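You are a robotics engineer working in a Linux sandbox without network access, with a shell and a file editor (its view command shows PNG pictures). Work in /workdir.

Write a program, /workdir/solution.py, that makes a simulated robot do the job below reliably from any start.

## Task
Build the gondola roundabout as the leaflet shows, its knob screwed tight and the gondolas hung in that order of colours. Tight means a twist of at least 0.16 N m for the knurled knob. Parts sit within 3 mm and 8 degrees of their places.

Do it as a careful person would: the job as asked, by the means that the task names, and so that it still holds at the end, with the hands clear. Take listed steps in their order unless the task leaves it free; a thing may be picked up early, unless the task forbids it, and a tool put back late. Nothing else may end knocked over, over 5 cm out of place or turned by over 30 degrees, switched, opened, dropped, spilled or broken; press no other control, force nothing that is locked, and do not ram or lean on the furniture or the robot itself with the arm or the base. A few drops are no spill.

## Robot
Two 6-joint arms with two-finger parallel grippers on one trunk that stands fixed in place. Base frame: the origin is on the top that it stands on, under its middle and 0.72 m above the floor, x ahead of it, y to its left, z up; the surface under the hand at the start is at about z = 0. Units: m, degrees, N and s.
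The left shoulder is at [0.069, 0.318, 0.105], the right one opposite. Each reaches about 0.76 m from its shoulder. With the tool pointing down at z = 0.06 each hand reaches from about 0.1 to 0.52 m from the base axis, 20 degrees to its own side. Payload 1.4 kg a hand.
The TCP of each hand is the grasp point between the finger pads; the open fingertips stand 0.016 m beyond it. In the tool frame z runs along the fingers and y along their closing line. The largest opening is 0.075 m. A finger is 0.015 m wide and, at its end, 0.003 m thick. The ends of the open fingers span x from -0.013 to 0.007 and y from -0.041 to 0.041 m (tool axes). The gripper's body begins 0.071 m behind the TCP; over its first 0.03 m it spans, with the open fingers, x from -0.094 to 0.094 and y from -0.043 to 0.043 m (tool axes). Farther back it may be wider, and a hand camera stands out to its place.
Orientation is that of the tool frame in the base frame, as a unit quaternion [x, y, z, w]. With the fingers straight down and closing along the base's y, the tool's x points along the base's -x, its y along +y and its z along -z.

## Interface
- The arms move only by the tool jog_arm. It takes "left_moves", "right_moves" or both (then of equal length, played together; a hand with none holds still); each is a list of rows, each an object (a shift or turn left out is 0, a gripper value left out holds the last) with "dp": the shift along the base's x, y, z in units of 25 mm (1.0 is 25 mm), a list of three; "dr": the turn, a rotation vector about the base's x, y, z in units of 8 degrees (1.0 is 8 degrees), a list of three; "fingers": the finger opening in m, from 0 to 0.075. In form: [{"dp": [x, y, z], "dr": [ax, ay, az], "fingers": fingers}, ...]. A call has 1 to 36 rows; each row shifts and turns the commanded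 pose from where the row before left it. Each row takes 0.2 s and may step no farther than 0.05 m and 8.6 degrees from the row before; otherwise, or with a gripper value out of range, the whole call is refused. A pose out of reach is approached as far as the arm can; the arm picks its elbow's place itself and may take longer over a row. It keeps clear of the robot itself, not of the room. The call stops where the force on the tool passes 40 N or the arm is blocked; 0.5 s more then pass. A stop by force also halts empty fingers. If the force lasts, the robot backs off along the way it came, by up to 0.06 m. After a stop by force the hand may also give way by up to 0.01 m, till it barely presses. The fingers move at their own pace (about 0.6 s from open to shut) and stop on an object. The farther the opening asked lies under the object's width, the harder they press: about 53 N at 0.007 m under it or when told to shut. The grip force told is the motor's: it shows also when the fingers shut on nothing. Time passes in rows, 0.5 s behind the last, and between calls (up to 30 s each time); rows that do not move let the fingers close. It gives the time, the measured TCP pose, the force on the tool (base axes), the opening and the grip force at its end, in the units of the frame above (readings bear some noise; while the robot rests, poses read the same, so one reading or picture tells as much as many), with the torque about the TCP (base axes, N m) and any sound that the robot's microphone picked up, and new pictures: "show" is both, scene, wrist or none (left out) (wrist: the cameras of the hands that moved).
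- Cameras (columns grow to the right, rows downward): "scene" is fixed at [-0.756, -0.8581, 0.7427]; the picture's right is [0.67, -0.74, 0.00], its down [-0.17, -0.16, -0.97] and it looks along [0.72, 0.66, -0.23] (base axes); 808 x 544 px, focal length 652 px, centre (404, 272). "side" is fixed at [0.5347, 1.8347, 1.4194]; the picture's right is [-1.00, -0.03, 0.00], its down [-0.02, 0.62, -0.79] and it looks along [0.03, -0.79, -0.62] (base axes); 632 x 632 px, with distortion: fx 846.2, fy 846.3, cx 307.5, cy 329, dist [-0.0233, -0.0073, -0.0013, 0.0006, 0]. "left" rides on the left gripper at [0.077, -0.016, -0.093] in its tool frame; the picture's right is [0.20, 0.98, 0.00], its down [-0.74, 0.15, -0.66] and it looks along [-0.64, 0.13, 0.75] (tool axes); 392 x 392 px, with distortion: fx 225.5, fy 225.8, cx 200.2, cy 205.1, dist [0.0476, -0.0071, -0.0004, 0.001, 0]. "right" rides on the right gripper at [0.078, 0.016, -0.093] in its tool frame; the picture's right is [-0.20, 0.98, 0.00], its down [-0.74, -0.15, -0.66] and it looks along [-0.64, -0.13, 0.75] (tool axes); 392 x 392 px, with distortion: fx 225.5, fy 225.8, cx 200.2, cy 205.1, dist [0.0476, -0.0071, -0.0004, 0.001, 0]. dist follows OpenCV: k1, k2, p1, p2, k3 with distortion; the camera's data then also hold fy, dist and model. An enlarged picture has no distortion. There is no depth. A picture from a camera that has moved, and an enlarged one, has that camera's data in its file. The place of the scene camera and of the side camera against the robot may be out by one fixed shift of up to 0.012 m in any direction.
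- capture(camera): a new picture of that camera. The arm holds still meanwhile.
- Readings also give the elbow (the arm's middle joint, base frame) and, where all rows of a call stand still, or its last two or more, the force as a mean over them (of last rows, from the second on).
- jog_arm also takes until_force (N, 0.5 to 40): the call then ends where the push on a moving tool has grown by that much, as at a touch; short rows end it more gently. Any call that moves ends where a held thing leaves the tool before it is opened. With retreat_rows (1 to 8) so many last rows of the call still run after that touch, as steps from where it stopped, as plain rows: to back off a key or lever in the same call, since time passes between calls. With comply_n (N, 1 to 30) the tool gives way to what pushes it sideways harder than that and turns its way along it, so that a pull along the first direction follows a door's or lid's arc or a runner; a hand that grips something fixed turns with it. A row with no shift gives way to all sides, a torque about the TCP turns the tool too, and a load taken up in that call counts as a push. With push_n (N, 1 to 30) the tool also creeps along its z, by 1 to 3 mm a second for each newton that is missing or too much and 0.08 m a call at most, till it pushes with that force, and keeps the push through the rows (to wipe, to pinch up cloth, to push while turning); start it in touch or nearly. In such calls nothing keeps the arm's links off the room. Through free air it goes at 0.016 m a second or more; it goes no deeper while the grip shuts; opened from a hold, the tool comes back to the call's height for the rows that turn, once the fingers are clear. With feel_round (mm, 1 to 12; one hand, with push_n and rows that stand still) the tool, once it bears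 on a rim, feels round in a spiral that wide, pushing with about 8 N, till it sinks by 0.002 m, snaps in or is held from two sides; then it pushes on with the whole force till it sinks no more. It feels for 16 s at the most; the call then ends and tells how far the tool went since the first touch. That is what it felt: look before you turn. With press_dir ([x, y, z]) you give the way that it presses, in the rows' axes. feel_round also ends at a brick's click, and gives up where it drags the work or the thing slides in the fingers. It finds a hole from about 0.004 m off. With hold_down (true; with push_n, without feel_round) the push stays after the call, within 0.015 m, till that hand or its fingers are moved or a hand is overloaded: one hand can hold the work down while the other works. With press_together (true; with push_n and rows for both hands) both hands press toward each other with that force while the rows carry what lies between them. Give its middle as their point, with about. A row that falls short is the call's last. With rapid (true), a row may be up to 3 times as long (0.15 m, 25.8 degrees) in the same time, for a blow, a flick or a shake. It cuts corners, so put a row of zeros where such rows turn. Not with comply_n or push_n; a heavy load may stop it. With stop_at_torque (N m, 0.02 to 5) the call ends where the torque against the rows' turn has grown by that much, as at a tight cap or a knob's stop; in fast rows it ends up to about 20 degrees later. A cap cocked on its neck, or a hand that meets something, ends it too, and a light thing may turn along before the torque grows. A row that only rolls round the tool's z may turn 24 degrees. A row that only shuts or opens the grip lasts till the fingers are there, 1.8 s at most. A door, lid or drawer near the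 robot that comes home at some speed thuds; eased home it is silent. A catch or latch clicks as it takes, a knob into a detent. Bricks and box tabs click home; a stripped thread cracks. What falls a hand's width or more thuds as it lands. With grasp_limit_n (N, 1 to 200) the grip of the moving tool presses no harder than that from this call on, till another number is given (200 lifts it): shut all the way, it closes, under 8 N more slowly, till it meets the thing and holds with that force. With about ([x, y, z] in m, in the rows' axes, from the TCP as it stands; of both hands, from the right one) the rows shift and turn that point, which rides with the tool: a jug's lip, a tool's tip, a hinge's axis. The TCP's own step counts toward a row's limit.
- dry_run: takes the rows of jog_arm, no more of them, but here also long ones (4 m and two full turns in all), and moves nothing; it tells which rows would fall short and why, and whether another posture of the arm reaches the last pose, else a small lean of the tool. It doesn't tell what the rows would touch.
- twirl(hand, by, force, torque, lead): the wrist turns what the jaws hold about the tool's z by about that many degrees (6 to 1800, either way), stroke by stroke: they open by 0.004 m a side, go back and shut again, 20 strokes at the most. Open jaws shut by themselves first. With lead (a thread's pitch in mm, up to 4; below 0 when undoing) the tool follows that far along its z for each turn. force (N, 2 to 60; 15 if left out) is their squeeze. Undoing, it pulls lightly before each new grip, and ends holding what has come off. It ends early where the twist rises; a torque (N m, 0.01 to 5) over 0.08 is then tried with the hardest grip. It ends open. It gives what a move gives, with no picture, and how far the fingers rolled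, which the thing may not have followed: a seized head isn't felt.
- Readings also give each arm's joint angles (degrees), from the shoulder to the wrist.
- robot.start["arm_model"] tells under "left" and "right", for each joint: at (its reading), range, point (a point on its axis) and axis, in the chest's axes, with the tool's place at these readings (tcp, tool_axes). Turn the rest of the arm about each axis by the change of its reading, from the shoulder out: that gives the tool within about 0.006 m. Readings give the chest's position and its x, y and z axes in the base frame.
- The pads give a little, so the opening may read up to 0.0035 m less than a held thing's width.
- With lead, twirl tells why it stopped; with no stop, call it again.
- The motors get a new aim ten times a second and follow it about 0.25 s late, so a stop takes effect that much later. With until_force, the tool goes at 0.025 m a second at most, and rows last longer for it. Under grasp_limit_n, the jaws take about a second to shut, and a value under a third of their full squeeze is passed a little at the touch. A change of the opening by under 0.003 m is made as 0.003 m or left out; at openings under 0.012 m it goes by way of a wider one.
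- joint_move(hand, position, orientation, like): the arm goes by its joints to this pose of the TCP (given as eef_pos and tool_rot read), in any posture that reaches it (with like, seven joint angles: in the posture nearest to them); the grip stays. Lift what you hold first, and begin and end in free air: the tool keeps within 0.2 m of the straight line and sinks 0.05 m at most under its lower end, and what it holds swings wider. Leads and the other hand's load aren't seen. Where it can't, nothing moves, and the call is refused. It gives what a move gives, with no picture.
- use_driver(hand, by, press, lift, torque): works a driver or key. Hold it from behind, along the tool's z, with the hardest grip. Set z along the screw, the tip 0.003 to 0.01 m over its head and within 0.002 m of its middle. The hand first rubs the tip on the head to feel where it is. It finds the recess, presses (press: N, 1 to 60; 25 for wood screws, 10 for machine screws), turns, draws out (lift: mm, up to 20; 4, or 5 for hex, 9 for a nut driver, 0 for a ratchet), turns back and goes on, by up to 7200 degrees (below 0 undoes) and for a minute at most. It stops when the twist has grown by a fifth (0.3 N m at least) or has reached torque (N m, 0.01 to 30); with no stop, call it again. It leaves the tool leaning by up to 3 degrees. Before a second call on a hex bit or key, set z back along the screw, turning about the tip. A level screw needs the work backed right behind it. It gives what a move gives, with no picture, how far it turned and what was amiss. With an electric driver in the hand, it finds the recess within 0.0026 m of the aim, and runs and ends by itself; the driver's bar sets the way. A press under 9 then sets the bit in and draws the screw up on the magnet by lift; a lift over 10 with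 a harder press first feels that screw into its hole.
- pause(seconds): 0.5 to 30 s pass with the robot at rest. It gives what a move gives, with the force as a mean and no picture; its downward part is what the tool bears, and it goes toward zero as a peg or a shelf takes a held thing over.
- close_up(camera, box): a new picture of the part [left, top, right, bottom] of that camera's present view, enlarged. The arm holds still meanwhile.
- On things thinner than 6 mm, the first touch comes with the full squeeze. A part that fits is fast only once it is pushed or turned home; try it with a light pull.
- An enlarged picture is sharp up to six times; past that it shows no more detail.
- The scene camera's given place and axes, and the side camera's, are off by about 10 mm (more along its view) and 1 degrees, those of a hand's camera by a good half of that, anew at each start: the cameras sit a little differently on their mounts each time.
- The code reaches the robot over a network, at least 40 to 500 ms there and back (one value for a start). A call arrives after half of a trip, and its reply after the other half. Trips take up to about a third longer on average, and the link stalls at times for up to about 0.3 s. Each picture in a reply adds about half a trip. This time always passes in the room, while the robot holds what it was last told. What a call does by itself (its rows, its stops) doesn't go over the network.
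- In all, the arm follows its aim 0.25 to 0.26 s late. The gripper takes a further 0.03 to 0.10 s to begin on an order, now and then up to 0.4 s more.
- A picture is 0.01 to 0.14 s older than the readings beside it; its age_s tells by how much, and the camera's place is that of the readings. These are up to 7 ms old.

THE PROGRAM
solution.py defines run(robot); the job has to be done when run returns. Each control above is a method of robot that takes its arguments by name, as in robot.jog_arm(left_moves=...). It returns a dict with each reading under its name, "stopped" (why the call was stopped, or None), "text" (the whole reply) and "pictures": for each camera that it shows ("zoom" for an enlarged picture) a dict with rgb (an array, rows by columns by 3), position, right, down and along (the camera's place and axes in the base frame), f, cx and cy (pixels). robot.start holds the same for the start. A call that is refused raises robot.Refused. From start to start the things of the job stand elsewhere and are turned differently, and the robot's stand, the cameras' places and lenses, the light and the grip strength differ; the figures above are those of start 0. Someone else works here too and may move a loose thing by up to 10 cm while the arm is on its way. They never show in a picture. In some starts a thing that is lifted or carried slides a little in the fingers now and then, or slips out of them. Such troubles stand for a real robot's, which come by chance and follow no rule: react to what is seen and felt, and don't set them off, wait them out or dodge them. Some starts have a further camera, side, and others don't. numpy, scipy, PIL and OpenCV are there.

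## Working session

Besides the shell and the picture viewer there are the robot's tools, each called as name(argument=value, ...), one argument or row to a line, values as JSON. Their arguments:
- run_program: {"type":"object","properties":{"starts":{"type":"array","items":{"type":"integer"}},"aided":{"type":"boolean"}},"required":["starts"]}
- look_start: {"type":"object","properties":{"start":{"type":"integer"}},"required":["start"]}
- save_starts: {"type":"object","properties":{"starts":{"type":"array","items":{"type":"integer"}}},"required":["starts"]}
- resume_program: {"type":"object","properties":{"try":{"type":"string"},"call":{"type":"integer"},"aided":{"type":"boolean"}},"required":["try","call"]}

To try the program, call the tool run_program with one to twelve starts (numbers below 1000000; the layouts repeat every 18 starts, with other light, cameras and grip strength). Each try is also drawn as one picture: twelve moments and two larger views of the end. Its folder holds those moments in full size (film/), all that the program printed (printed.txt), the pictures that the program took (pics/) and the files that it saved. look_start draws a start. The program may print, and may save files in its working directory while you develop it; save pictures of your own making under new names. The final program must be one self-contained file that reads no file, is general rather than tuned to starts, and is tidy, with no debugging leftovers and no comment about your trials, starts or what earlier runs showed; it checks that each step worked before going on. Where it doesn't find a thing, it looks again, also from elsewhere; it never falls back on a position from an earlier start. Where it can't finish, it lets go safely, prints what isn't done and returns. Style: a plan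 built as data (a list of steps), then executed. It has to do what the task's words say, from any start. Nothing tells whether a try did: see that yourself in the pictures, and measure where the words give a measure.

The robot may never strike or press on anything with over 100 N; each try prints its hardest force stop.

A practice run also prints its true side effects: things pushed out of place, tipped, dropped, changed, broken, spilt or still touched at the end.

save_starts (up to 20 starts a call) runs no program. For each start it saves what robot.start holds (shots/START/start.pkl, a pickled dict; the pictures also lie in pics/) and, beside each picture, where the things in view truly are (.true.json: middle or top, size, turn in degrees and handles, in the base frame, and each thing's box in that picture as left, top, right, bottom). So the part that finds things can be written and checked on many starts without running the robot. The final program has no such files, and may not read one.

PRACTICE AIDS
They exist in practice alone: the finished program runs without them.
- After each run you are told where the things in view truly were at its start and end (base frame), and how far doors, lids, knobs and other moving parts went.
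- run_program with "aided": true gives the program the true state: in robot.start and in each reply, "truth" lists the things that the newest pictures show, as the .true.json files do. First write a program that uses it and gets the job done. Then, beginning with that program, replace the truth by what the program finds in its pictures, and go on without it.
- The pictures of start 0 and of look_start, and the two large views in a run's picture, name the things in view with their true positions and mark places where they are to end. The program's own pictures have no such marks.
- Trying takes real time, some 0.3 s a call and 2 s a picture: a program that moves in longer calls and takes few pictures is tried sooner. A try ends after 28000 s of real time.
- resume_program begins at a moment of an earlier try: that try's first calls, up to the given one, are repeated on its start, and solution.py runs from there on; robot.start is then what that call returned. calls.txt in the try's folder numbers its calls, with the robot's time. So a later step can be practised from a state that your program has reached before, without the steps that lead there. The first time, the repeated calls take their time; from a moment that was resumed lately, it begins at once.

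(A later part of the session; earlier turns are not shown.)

View /workdir/dev/m.png

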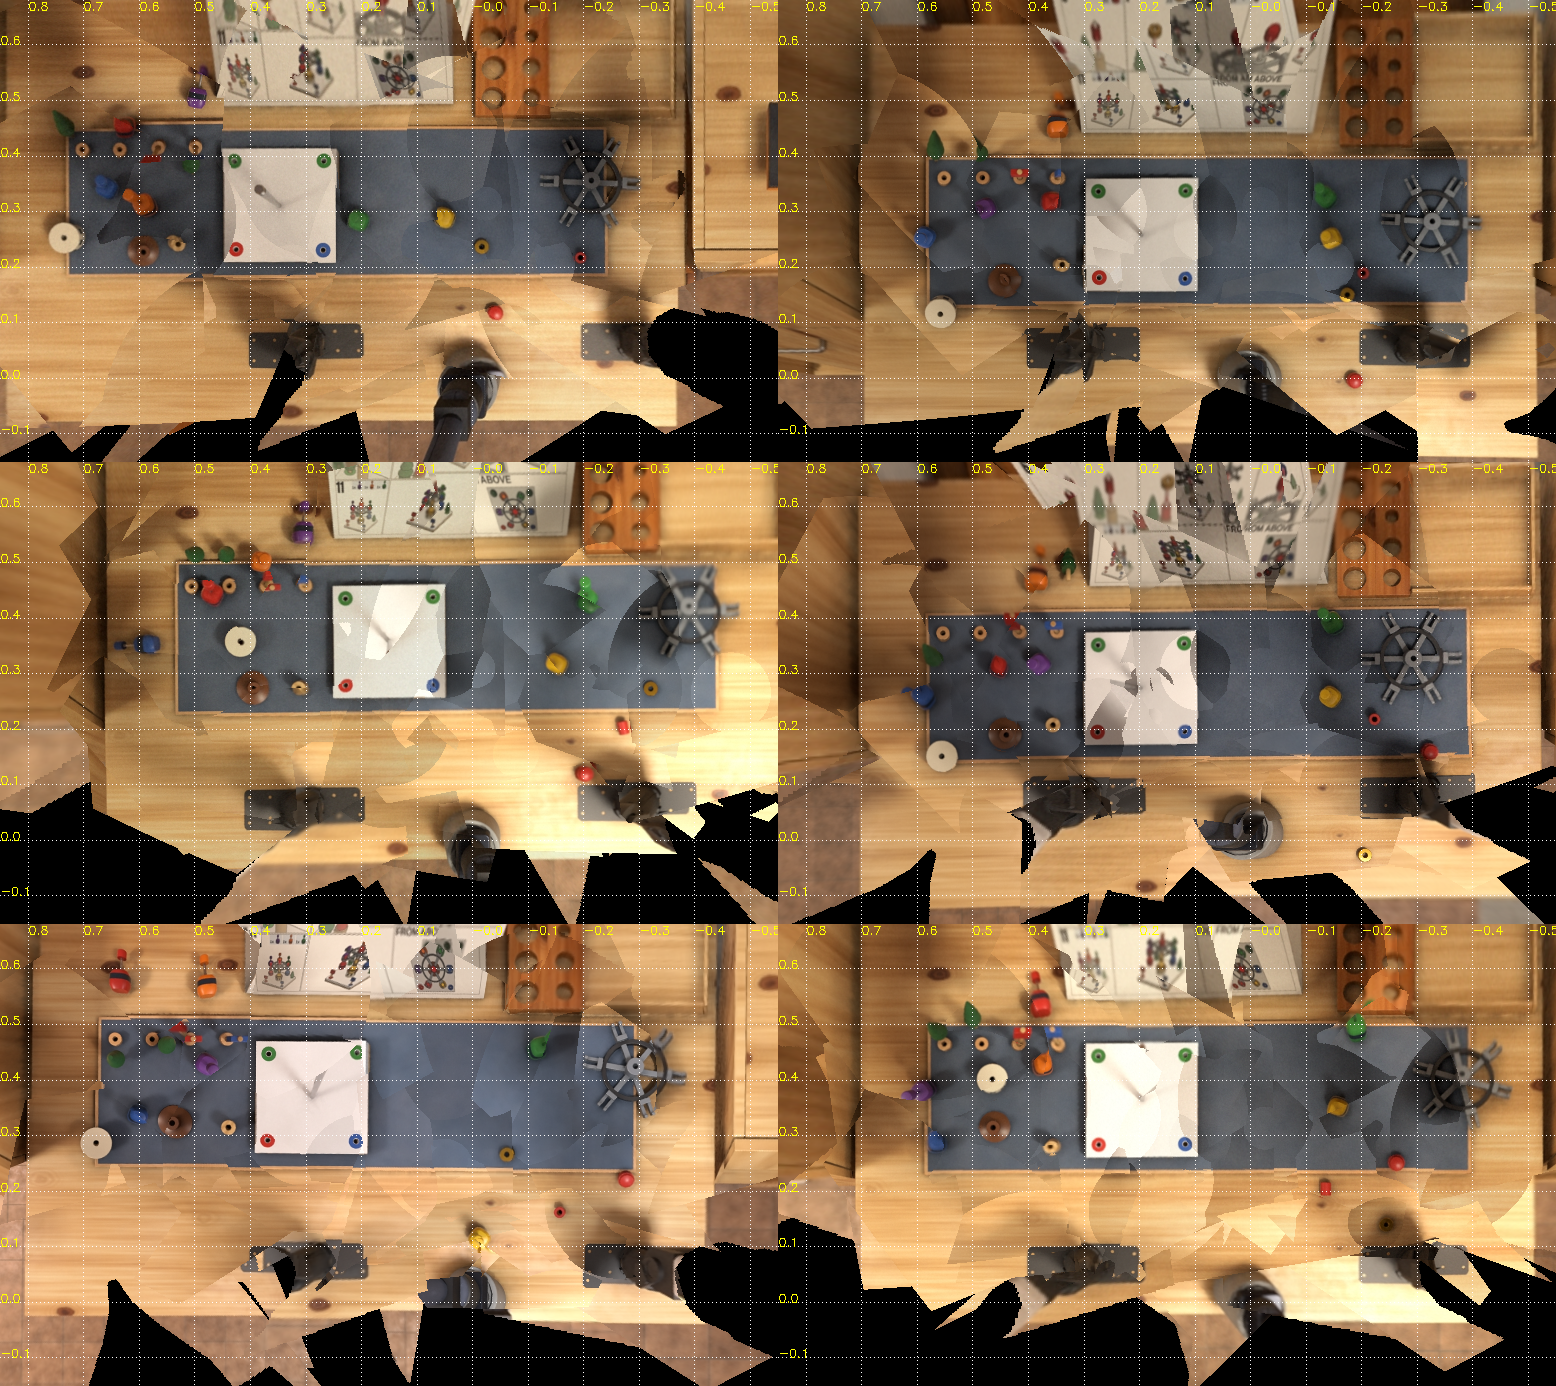

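View /workdir/dev/m2.png

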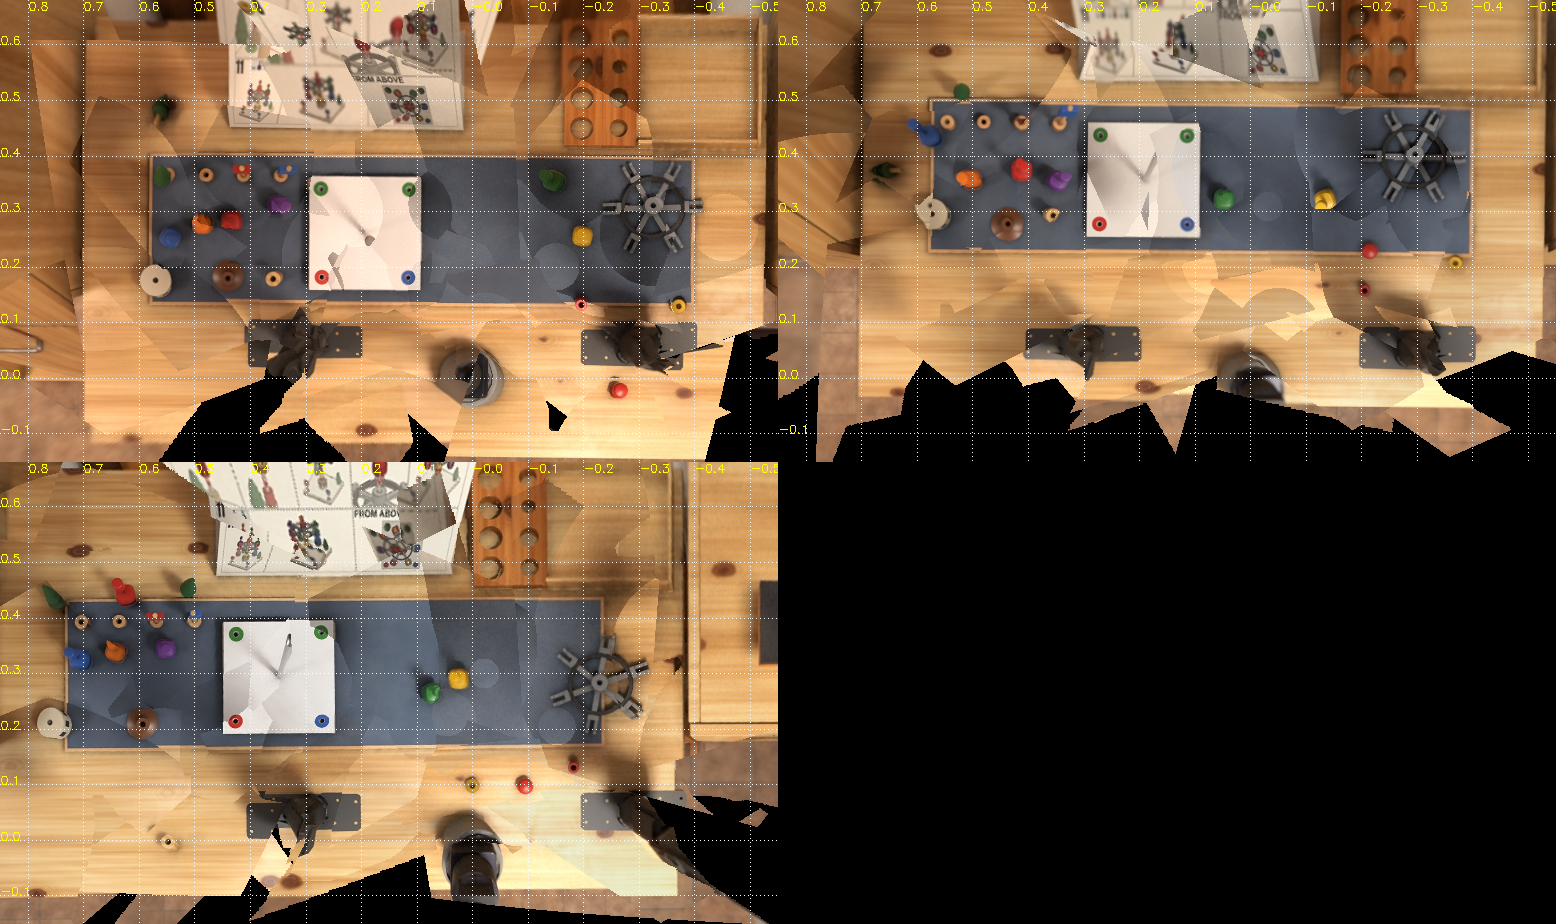

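run_program(
  starts=[3,4,7,9,10,12,13,15,17],
)

```text
start 3: the program ran to its end; ended at 307 s after 99 calls; force stops 0; side effects: none; picture: runs/017_start3/film.png
truly, at the start (base frame, m): roundabout base middle [0.26, 0.195, 0.098], turned -90.0 degrees; toy fir middle [0.42, 0.526, 0.035], turned 129.0 degrees; toy fir middle [0.33, 0.568, 0.044], turned 83.0 degrees; red slalom flag middle [0.365, 0.414, 0.041], turned -90.0 degrees; blue slalom flag middle [0.365, 0.346, 0.041], turned -90.0 degrees; station house middle [0.179, 0.554, 0.024], turned 147.0 degrees; station roof middle [0.18, 0.44, 0.02], turned -90.0 degrees; long mast sleeve middle [0.192, 0.378, 0.027], turned 113.0 degrees; short mast sleeve middle [0.2, -0.215, 0.021], turned 64.0 degrees; bearing ring middle [0.144, -0.184, 0.014], turned -103.0 degrees; lift wheel middle [0.31, -0.29, 0.021], turned -90.0 degrees; red gondola middle [0.325, 0.42, 0.046], turned -4.0 degrees; yellow gondola middle [0.059, -0.108, 0.037], turned 59.0 degrees; blue gondola middle [0.265, 0.57, 0.046], turned -117.0 degrees; green gondola middle [0.27, -0.131, 0.046], turned -23.0 degrees; orange gondola middle [0.315, 0.476, 0.046], turned -14.0 degrees
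truly, at the end (base frame, m): roundabout base middle [0.26, 0.195, 0.098], turned -90.0 degrees; toy fir middle [0.42, 0.526, 0.035], turned 129.0 degrees; toy fir middle [0.33, 0.568, 0.044], turned 83.0 degrees; red slalom flag middle [0.365, 0.414, 0.041], turned -90.0 degrees; blue slalom flag middle [0.365, 0.346, 0.041], turned -90.0 degrees; station house middle [0.179, 0.554, 0.024], turned 147.0 degrees; station roof middle [0.18, 0.44, 0.02], turned -90.0 degrees; long mast sleeve middle [0.192, 0.378, 0.027], turned 113.0 degrees; short mast sleeve middle [0.2, -0.215, 0.021], turned 64.0 degrees; bearing ring middle [0.144, -0.184, 0.014], turned -103.0 degrees; lift wheel middle [0.31, -0.29, 0.021], turned -90.0 degrees; red gondola middle [0.325, 0.42, 0.046], turned -4.0 degrees; yellow gondola middle [0.059, -0.108, 0.037], turned 59.0 degrees; blue gondola middle [0.265, 0.57, 0.046], turned -117.0 degrees; green gondola middle [0.27, -0.131, 0.046], turned -23.0 degrees; orange gondola middle [0.315, 0.476, 0.046], turned -14.0 degrees

start 4: the program ran to its end; ended at 297 s after 96 calls; force stops 0; side effects: none; picture: runs/017_start4/film.png
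truly, at the start (base frame, m): roundabout base middle [0.31, 0.145, 0.098], turned -90.0 degrees; toy fir middle [0.294, 0.354, 0.044], turned -117.0 degrees; toy fir middle [0.382, 0.369, 0.044], turned -87.0 degrees; red slalom flag middle [0.415, 0.364, 0.041], turned -90.0 degrees; blue slalom flag middle [0.415, 0.296, 0.041], turned -90.0 degrees; station house middle [0.23, 0.485, 0.024], turned -90.0 degrees; station roof middle [0.23, 0.39, 0.02], turned -90.0 degrees; long mast sleeve middle [0.093, 0.438, 0.018], turned -13.0 degrees; short mast sleeve middle [0.233, -0.377, 0.021], turned 133.0 degrees; bearing ring middle [0.142, -0.223, 0.005], turned 169.0 degrees; lift wheel middle [0.36, -0.34, 0.021], turned -90.0 degrees; red gondola middle [0.535, 0.494, 0.017], turned 86.0 degrees; yellow gondola middle [0.283, -0.162, 0.046], turned 57.0 degrees; blue gondola middle [0.287, 0.515, 0.046], turned 101.0 degrees; green gondola middle [0.423, -0.18, 0.046], turned 70.0 degrees; orange gondola middle [0.376, 0.424, 0.046], turned 175.0 degrees
truly, at the end (base frame, m): roundabout base middle [0.31, 0.145, 0.098], turned -90.0 degrees; toy fir middle [0.294, 0.354, 0.044], turned -117.0 degrees; toy fir middle [0.382, 0.369, 0.044], turned -87.0 degrees; red slalom flag middle [0.415, 0.364, 0.041], turned -90.0 degrees; blue slalom flag middle [0.415, 0.296, 0.041], turned -90.0 degrees; station house middle [0.23, 0.485, 0.024], turned -90.0 degrees; station roof middle [0.23, 0.39, 0.02], turned -90.0 degrees; long mast sleeve middle [0.093, 0.438, 0.018], turned -13.0 degrees; short mast sleeve middle [0.233, -0.377, 0.021], turned 133.0 degrees; bearing ring middle [0.142, -0.223, 0.005], turned 169.0 degrees; lift wheel middle [0.36,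 -0.34, 0.021], turned -90.0 degrees; red gondola middle [0.535, 0.494, 0.017], turned 86.0 degrees; yellow gondola middle [0.283, -0.162, 0.046], turned 57.0 degrees; blue gondola middle [0.287, 0.515, 0.046], turned 101.0 degrees; green gondola middle [0.423, -0.18, 0.046], turned 70.0 degrees; orange gondola middle [0.376, 0.424, 0.046], turned 175.0 degrees

start 7: the program ran to its end; ended at 351 s after 100 calls; force stops 0; side effects: none; picture: runs/017_start7/film.png
truly, at the start (base frame, m): roundabout base middle [0.36, 0.145, 0.098], turned -90.0 degrees; toy fir middle [0.432, 0.479, 0.044], turned 96.0 degrees; toy fir middle [0.5, 0.427, 0.044], turned -166.0 degrees; red slalom flag middle [0.465, 0.364, 0.041], turned -90.0 degrees; blue slalom flag middle [0.465, 0.296, 0.041], turned -90.0 degrees; station house middle [0.293, 0.526, 0.024], turned -2.0 degrees; station roof middle [0.188, 0.469, 0.011], turned -112.0 degrees; long mast sleeve middle [0.312, 0.339, 0.027], turned -153.0 degrees; bearing ring middle [0.236, -0.213, 0.014], turned -114.0 degrees; lift wheel middle [0.391, -0.403, 0.021], turned -83.0 degrees; red gondola middle [0.423, 0.296, 0.046], turned 4.0 degrees; yellow gondola middle [0.332, -0.152, 0.046], turned -92.0 degrees; blue gondola middle [0.369, 0.613, 0.017], turned 4.0 degrees; green gondola middle [0.476, -0.217, 0.046], turned -113.0 degrees; orange gondola middle [0.338, 0.452, 0.046], turned -108.0 degrees; purple gondola middle [0.375, 0.295, 0.046], turned -90.0 degrees
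truly, at the end (base frame, m): roundabout base middle [0.36, 0.145, 0.098], turned -90.0 degrees; toy fir middle [0.432, 0.479, 0.044], turned 96.0 degrees; toy fir middle [0.5, 0.427, 0.044], turned -166.0 degrees; red slalom flag middle [0.465, 0.364, 0.041], turned -90.0 degrees; blue slalom flag middle [0.465, 0.296, 0.041], turned -90.0 degrees; station house middle [0.293, 0.526, 0.024], turned -2.0 degrees; station roof middle [0.188, 0.469, 0.011], turned -112.0 degrees; long mast sleeve middle [0.312, 0.339, 0.027], turned -153.0 degrees; bearing ring middle [0.236, -0.213, 0.014], turned -114.0 degrees; lift wheel middle [0.391, -0.403, 0.021], turned -83.0 degrees; red gondola middle [0.423, 0.296, 0.046], turned 4.0 degrees; yellow gondola middle [0.332, -0.152, 0.046], turned -92.0 degrees; blue gondola middle [0.369, 0.613, 0.017], turned 4.0 degrees; green gondola middle [0.476, -0.217, 0.046], turned -113.0 degrees; orange gondola middle [0.338, 0.452, 0.046], turned -108.0 degrees; purple gondola middle [0.375, 0.295, 0.046], turned -90.0 degrees

start 9: the program ran to its end; ended at 328 s after 97 calls; force stops 0; side effects: none; picture: runs/017_start9/film.png
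truly, at the start (base frame, m): roundabout base middle [0.26, 0.195, 0.098], turned -90.0 degrees; toy fir middle [0.226, 0.367, 0.044], turned 22.0 degrees; toy fir middle [0.42, 0.415, 0.035], turned 13.0 degrees; red slalom flag middle [0.365, 0.414, 0.041], turned -90.0 degrees; blue slalom flag middle [0.365, 0.346, 0.041], turned -90.0 degrees; station house middle [0.145, 0.543, 0.024], turned 173.0 degrees; station roof middle [0.18, 0.44, 0.02], turned -90.0 degrees; long mast sleeve middle [0.18, 0.355, 0.027], turned -90.0 degrees; short mast sleeve middle [0.138, -0.181, 0.021], turned 132.0 degrees; bearing ring middle [-0.007, -0.131, 0.005], turned -157.0 degrees; lift wheel middle [0.31, -0.29, 0.021], turned -90.0 degrees; red gondola middle [0.328, 0.391, 0.046], turned 3.0 degrees; yellow gondola middle [0.195, -0.129, 0.046], turned -139.0 degrees; blue gondola middle [0.296, 0.658, 0.017], turned -5.0 degrees; green gondola middle [0.223, 0.057, 0.046], turned -63.0 degrees; orange gondola middle [0.251, 0.466, 0.046], turned 179.0 degrees
truly, at the end (base frame, m): roundabout base middle [0.26, 0.195, 0.098], turned -90.0 degrees; toy fir middle [0.226, 0.367, 0.044], turned 22.0 degrees; toy fir middle [0.42, 0.415, 0.035], turned 13.0 degrees; red slalom flag middle [0.365, 0.414, 0.041], turned -90.0 degrees; blue slalom flag middle [0.365, 0.346, 0.041], turned -90.0 degrees; station house middle [0.145, 0.543, 0.024], turned 173.0 degrees; station roof middle [0.18, 0.44, 0.02], turned -90.0 degrees; long mast sleeve middle [0.18, 0.355, 0.027], turned -90.0 degrees; short mast sleeve middle [0.138, -0.181, 0.021], turned 132.0 degrees; bearing ring middle [-0.007, -0.131, 0.005], turned -157.0 degrees; lift wheel middle [0.31, -0.29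, 0.021], turned -90.0 degrees; red gondola middle [0.328, 0.391, 0.046], turned 3.0 degrees; yellow gondola middle [0.195, -0.129, 0.046], turned -139.0 degrees; blue gondola middle [0.296, 0.658, 0.017], turned -5.0 degrees; green gondola middle [0.223, 0.057, 0.046], turned -63.0 degrees; orange gondola middle [0.251, 0.466, 0.046], turned 179.0 degrees

start 10: the program ran to its end; ended at 291 s after 95 calls; force stops 0; side effects: none; picture: runs/017_start10/film.png
truly, at the start (base frame, m): roundabout base middle [0.36, 0.195, 0.098], turned -90.0 degrees; toy fir middle [0.451, 0.542, 0.044], turned -41.0 degrees; toy fir middle [0.432, 0.396, 0.044], turned -5.0 degrees; red slalom flag middle [0.465, 0.414, 0.041], turned -90.0 degrees; blue slalom flag middle [0.465, 0.346, 0.041], turned -90.0 degrees; station house middle [0.306, 0.579, 0.024], turned -151.0 degrees; station roof middle [0.28, 0.44, 0.02], turned -90.0 degrees; long mast sleeve middle [0.28, 0.355, 0.027], turned -90.0 degrees; short mast sleeve middle [0.142, -0.206, 0.012], turned 117.0 degrees; bearing ring middle [0.303, -0.211, 0.014], turned -148.0 degrees; lift wheel middle [0.4, -0.383, 0.021], turned -177.0 degrees; red gondola middle [0.154, 0.57, 0.017], turned 91.0 degrees; yellow gondola middle [0.359, -0.22, 0.046], turned -64.0 degrees; blue gondola middle [0.367, 0.359, 0.046], turned -15.0 degrees; green gondola middle [0.487, -0.197, 0.046], turned 59.0 degrees; orange gondola middle [0.58, 0.543, 0.017], turned 98.0 degrees
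truly, at the end (base frame, m): roundabout base middle [0.36, 0.195, 0.098], turned -90.0 degrees; toy fir middle [0.451, 0.542, 0.044], turned -41.0 degrees; toy fir middle [0.432, 0.396, 0.044], turned -5.0 degrees; red slalom flag middle [0.465, 0.414, 0.041], turned -90.0 degrees; blue slalom flag middle [0.465, 0.346, 0.041], turned -90.0 degrees; station house middle [0.306, 0.579, 0.024], turned -151.0 degrees; station roof middle [0.28, 0.44, 0.02], turned -90.0 degrees; long mast sleeve middle [0.28, 0.355, 0.027], turned -90.0 degrees; short mast sleeve middle [0.142, -0.206, 0.012], turned 117.0 degrees; bearing ring middle [0.303, -0.211, 0.014], turned -148.0 degrees; lift wheel middle [0.4, -0.383, 0.021], turned -177.0 degrees; red gondola middle [0.154, 0.57, 0.017], turned 91.0 degrees; yellow gondola middle [0.359, -0.22, 0.046], turned -64.0 degrees; blue gondola middle [0.367, 0.359, 0.046], turned -15.0 degrees; green gondola middle [0.487, -0.197, 0.046], turned 59.0 degrees; orange gondola middle [0.58, 0.543, 0.017], turned 98.0 degrees

start 12: the program ran to its end; ended at 367 s after 100 calls; force stops 0; side effects: none; picture: runs/017_start12/film.png
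truly, at the start (base frame, m): roundabout base middle [0.31, 0.145, 0.098], turned -90.0 degrees; toy fir middle [0.444, 0.513, 0.044], turned -42.0 degrees; toy fir middle [0.457, 0.295, 0.044], turned 53.0 degrees; red slalom flag middle [0.415, 0.364, 0.041], turned -90.0 degrees; blue slalom flag middle [0.415, 0.296, 0.041], turned -90.0 degrees; station house middle [0.202, 0.514, 0.024], turned 62.0 degrees; station roof middle [0.23, 0.39, 0.02], turned -90.0 degrees; long mast sleeve middle [0.23, 0.305, 0.027], turned -90.0 degrees; short mast sleeve middle [0.226, -0.288, 0.021], turned 174.0 degrees; lift wheel middle [0.277, -0.434, 0.021], turned -137.0 degrees; red gondola middle [0.315, 0.313, 0.046], turned 24.0 degrees; yellow gondola middle [0.305, -0.18, 0.046], turned -90.0 degrees; blue gondola middle [0.338, 0.491, 0.046], turned 42.0 degrees; green gondola middle [0.282, -0.131, 0.046], turned 89.0 degrees; orange gondola middle [0.308, 0.43, 0.046], turned 111.0 degrees; purple gondola middle [0.374, 0.288, 0.046], turned -151.0 degrees
truly, at the end (base frame, m): roundabout base middle [0.31, 0.145, 0.098], turned -90.0 degrees; toy fir middle [0.444, 0.513, 0.044], turned -42.0 degrees; toy fir middle [0.457, 0.295, 0.044], turned 53.0 degrees; red slalom flag middle [0.415, 0.364, 0.041], turned -90.0 degrees; blue slalom flag middle [0.415, 0.296, 0.041], turned -90.0 degrees; station house middle [0.202, 0.514, 0.024], turned 62.0 degrees; station roof middle [0.23, 0.39, 0.02], turned -90.0 degrees; long mast sleeve middle [0.23, 0.305, 0.027], turned -90.0 degrees; short mast sleeve middle [0.226, -0.288, 0.021], turned 174.0 degrees; bearing ring middle [0.255, -0.221, 0.014], turned 171.0 degrees; lift wheel middle [0.277, -0.434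, 0.021], turned -137.0 degrees; red gondola middle [0.315, 0.313, 0.046], turned 24.0 degrees; yellow gondola middle [0.305, -0.18, 0.046], turned -90.0 degrees; blue gondola middle [0.338, 0.491, 0.046], turned 42.0 degrees; green gondola middle [0.282, -0.131, 0.046], turned 89.0 degrees; orange gondola middle [0.308, 0.43, 0.046], turned 111.0 degrees

start 13: the program ran to its end; ended at 306 s after 94 calls; force stops 0; side effects: none; picture: runs/017_start13/film.png
truly, at the start (base frame, m): roundabout base middle [0.31, 0.145, 0.098], turned -90.0 degrees; toy fir middle [0.468, 0.295, 0.035], turned 119.0 degrees; toy fir middle [0.364, 0.544, 0.035], turned 77.0 degrees; red slalom flag middle [0.415, 0.364, 0.041], turned -90.0 degrees; blue slalom flag middle [0.415, 0.296, 0.041], turned -90.0 degrees; station house middle [0.27, 0.495, 0.024], turned 92.0 degrees; station roof middle [0.23, 0.39, 0.02], turned -90.0 degrees; long mast sleeve middle [0.104, 0.453, 0.018], turned -176.0 degrees; short mast sleeve middle [0.242, -0.338, 0.021], turned -45.0 degrees; bearing ring middle [0.243, -0.283, 0.014], turned -162.0 degrees; lift wheel middle [0.36, -0.34, 0.021], turned -90.0 degrees; red gondola middle [0.273, 0.29, 0.046], turned 28.0 degrees; yellow gondola middle [0.279, -0.154, 0.046], turned -72.0 degrees; blue gondola middle [0.453, 0.488, 0.046], turned 148.0 degrees; green gondola middle [0.373, -0.183, 0.046], turned -68.0 degrees; orange gondola middle [0.348, 0.288, 0.046], turned 6.0 degrees
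truly, at the end (base frame, m): roundabout base middle [0.31, 0.145, 0.098], turned -90.0 degrees; toy fir middle [0.468, 0.295, 0.035], turned 119.0 degrees; toy fir middle [0.364, 0.544, 0.035], turned 77.0 degrees; red slalom flag middle [0.415, 0.364, 0.041], turned -90.0 degrees; blue slalom flag middle [0.415, 0.296, 0.041], turned -90.0 degrees; station house middle [0.27, 0.495, 0.024], turned 92.0 degrees; station roof middle [0.23, 0.39, 0.02], turned -90.0 degrees; long mast sleeve middle [0.104, 0.453, 0.018], turned -176.0 degrees; short mast sleeve middle [0.242, -0.338, 0.021], turned -45.0 degrees; bearing ring middle [0.243, -0.283, 0.014], turned -162.0 degrees; lift wheel middle [0.36, -0.34, 0.021], turned -90.0 degrees; red gondola middle [0.273, 0.29, 0.046], turned 28.0 degrees; yellow gondola middle [0.279, -0.154, 0.046], turned -72.0 degrees; blue gondola middle [0.453, 0.488, 0.046], turned 148.0 degrees; green gondola middle [0.373, -0.183, 0.046], turned -68.0 degrees; orange gondola middle [0.348, 0.288, 0.046], turned 6.0 degrees

start 15: the program ran to its end; ended at 313 s after 96 calls; force stops 0; side effects: none; picture: runs/017_start15/film.png
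truly, at the start (base frame, m): roundabout base middle [0.26, 0.145, 0.098], turned -90.0 degrees; toy fir middle [0.287, 0.453, 0.044], turned 168.0 degrees; toy fir middle [0.416, 0.359, 0.035], turned -139.0 degrees; red slalom flag middle [0.365, 0.364, 0.041], turned -90.0 degrees; blue slalom flag middle [0.365, 0.296, 0.041], turned -90.0 degrees; station house middle [0.153, 0.53, 0.024], turned 10.0 degrees; station roof middle [0.18, 0.39, 0.02], turned -90.0 degrees; long mast sleeve middle [0.213, 0.289, 0.027], turned -97.0 degrees; short mast sleeve middle [0.203, -0.191, 0.021], turned 110.0 degrees; bearing ring middle [0.146, -0.294, 0.014], turned 82.0 degrees; lift wheel middle [0.31, -0.34, 0.021], turned -90.0 degrees; red gondola middle [0.275, 0.365, 0.046], turned -90.0 degrees; yellow gondola middle [0.255, -0.18, 0.046], turned -90.0 degrees; blue gondola middle [0.364, 0.532, 0.046], turned 148.0 degrees; green gondola middle [0.192, -0.126, 0.046], turned -84.0 degrees; orange gondola middle [0.488, 0.3, 0.017], turned -84.0 degrees
truly, at the end (base frame, m): roundabout base middle [0.26, 0.145, 0.098], turned -90.0 degrees; toy fir middle [0.287, 0.453, 0.044], turned 168.0 degrees; toy fir middle [0.416, 0.359, 0.035], turned -139.0 degrees; red slalom flag middle [0.365, 0.364, 0.041], turned -90.0 degrees; blue slalom flag middle [0.365, 0.296, 0.041], turned -90.0 degrees; station house middle [0.153, 0.53, 0.024], turned 10.0 degrees; station roof middle [0.18, 0.39, 0.02], turned -90.0 degrees; long mast sleeve middle [0.213, 0.289, 0.027], turned -97.0 degrees; short mast sleeve middle [0.203, -0.191, 0.021], turned 110.0 degrees; bearing ring middle [0.146, -0.294, 0.014], turned 82.0 degrees; lift wheel middle [0.31, -0.34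, 0.021], turned -90.0 degrees; red gondola middle [0.275, 0.365, 0.046], turned -90.0 degrees; yellow gondola middle [0.255, -0.18, 0.046], turned -90.0 degrees; blue gondola middle [0.364, 0.532, 0.046], turned 148.0 degrees; green gondola middle [0.192, -0.126, 0.046], turned -84.0 degrees; orange gondola middle [0.488, 0.3, 0.017], turned -84.0 degrees

start 17: the program ran to its end; ended at 274 s after 92 calls; force stops 0; side effects: none; picture: runs/017_start17/film.png
truly, at the start (base frame, m): roundabout base middle [0.31, 0.345, 0.098], turned -90.0 degrees; toy fir middle [0.407, 0.647, 0.044], turned -71.0 degrees; toy fir middle [0.331, 0.499, 0.044], turned -4.0 degrees; red slalom flag middle [0.415, 0.564, 0.041], turned -90.0 degrees; blue slalom flag middle [0.415, 0.496, 0.041], turned -90.0 degrees; station house middle [0.169, 0.696, 0.021], turned 57.0 degrees; station roof middle [0.261, 0.632, 0.02], turned -166.0 degrees; long mast sleeve middle [0.241, 0.486, 0.027], turned 168.0 degrees; short mast sleeve middle [0.214, -0.227, 0.021], turned -136.0 degrees; bearing ring middle [0.018, -0.081, 0.005], turned 6.0 degrees; lift wheel middle [0.363, -0.227, 0.021], turned 83.0 degrees; red gondola middle [0.325, 0.565, 0.046], turned -90.0 degrees; yellow gondola middle [0.255, 0.04, 0.046], turned -125.0 degrees; blue gondola middle [0.536, 0.561, 0.017], turned 89.0 degrees; green gondola middle [0.22, 0.138, 0.046], turned -26.0 degrees; orange gondola middle [0.378, 0.545, 0.046], turned 176.0 degrees
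truly, at the end (base frame, m): roundabout base middle [0.31, 0.345, 0.098], turned -90.0 degrees; toy fir middle [0.407, 0.647, 0.044], turned -71.0 degrees; toy fir middle [0.331, 0.499, 0.044], turned -4.0 degrees; red slalom flag middle [0.415, 0.564, 0.041], turned -90.0 degrees; blue slalom flag middle [0.415, 0.496, 0.041], turned -90.0 degrees; station house middle [0.169, 0.696, 0.021], turned 57.0 degrees; station roof middle [0.261, 0.632, 0.02], turned -166.0 degrees; long mast sleeve middle [0.241, 0.486, 0.027], turned 168.0 degrees; short mast sleeve middle [0.214, -0.227, 0.021], turned -136.0 degrees; bearing ring middle [0.018, -0.081, 0.005], turned 6.0 degrees; lift wheel middle [0.363, -0.227, 0.021], turned 83.0 degrees; red gondola middle [0.325, 0.565, 0.046], turned -90.0 degrees; yellow gondola middle [0.255, 0.04, 0.046], turned -125.0 degrees; blue gondola middle [0.536, 0.561, 0.017], turned 89.0 degrees; green gondola middle [0.22, 0.138, 0.046], turned -26.0 degrees; orange gondola middle [0.378, 0.545, 0.046], turned 176.0 degrees
```

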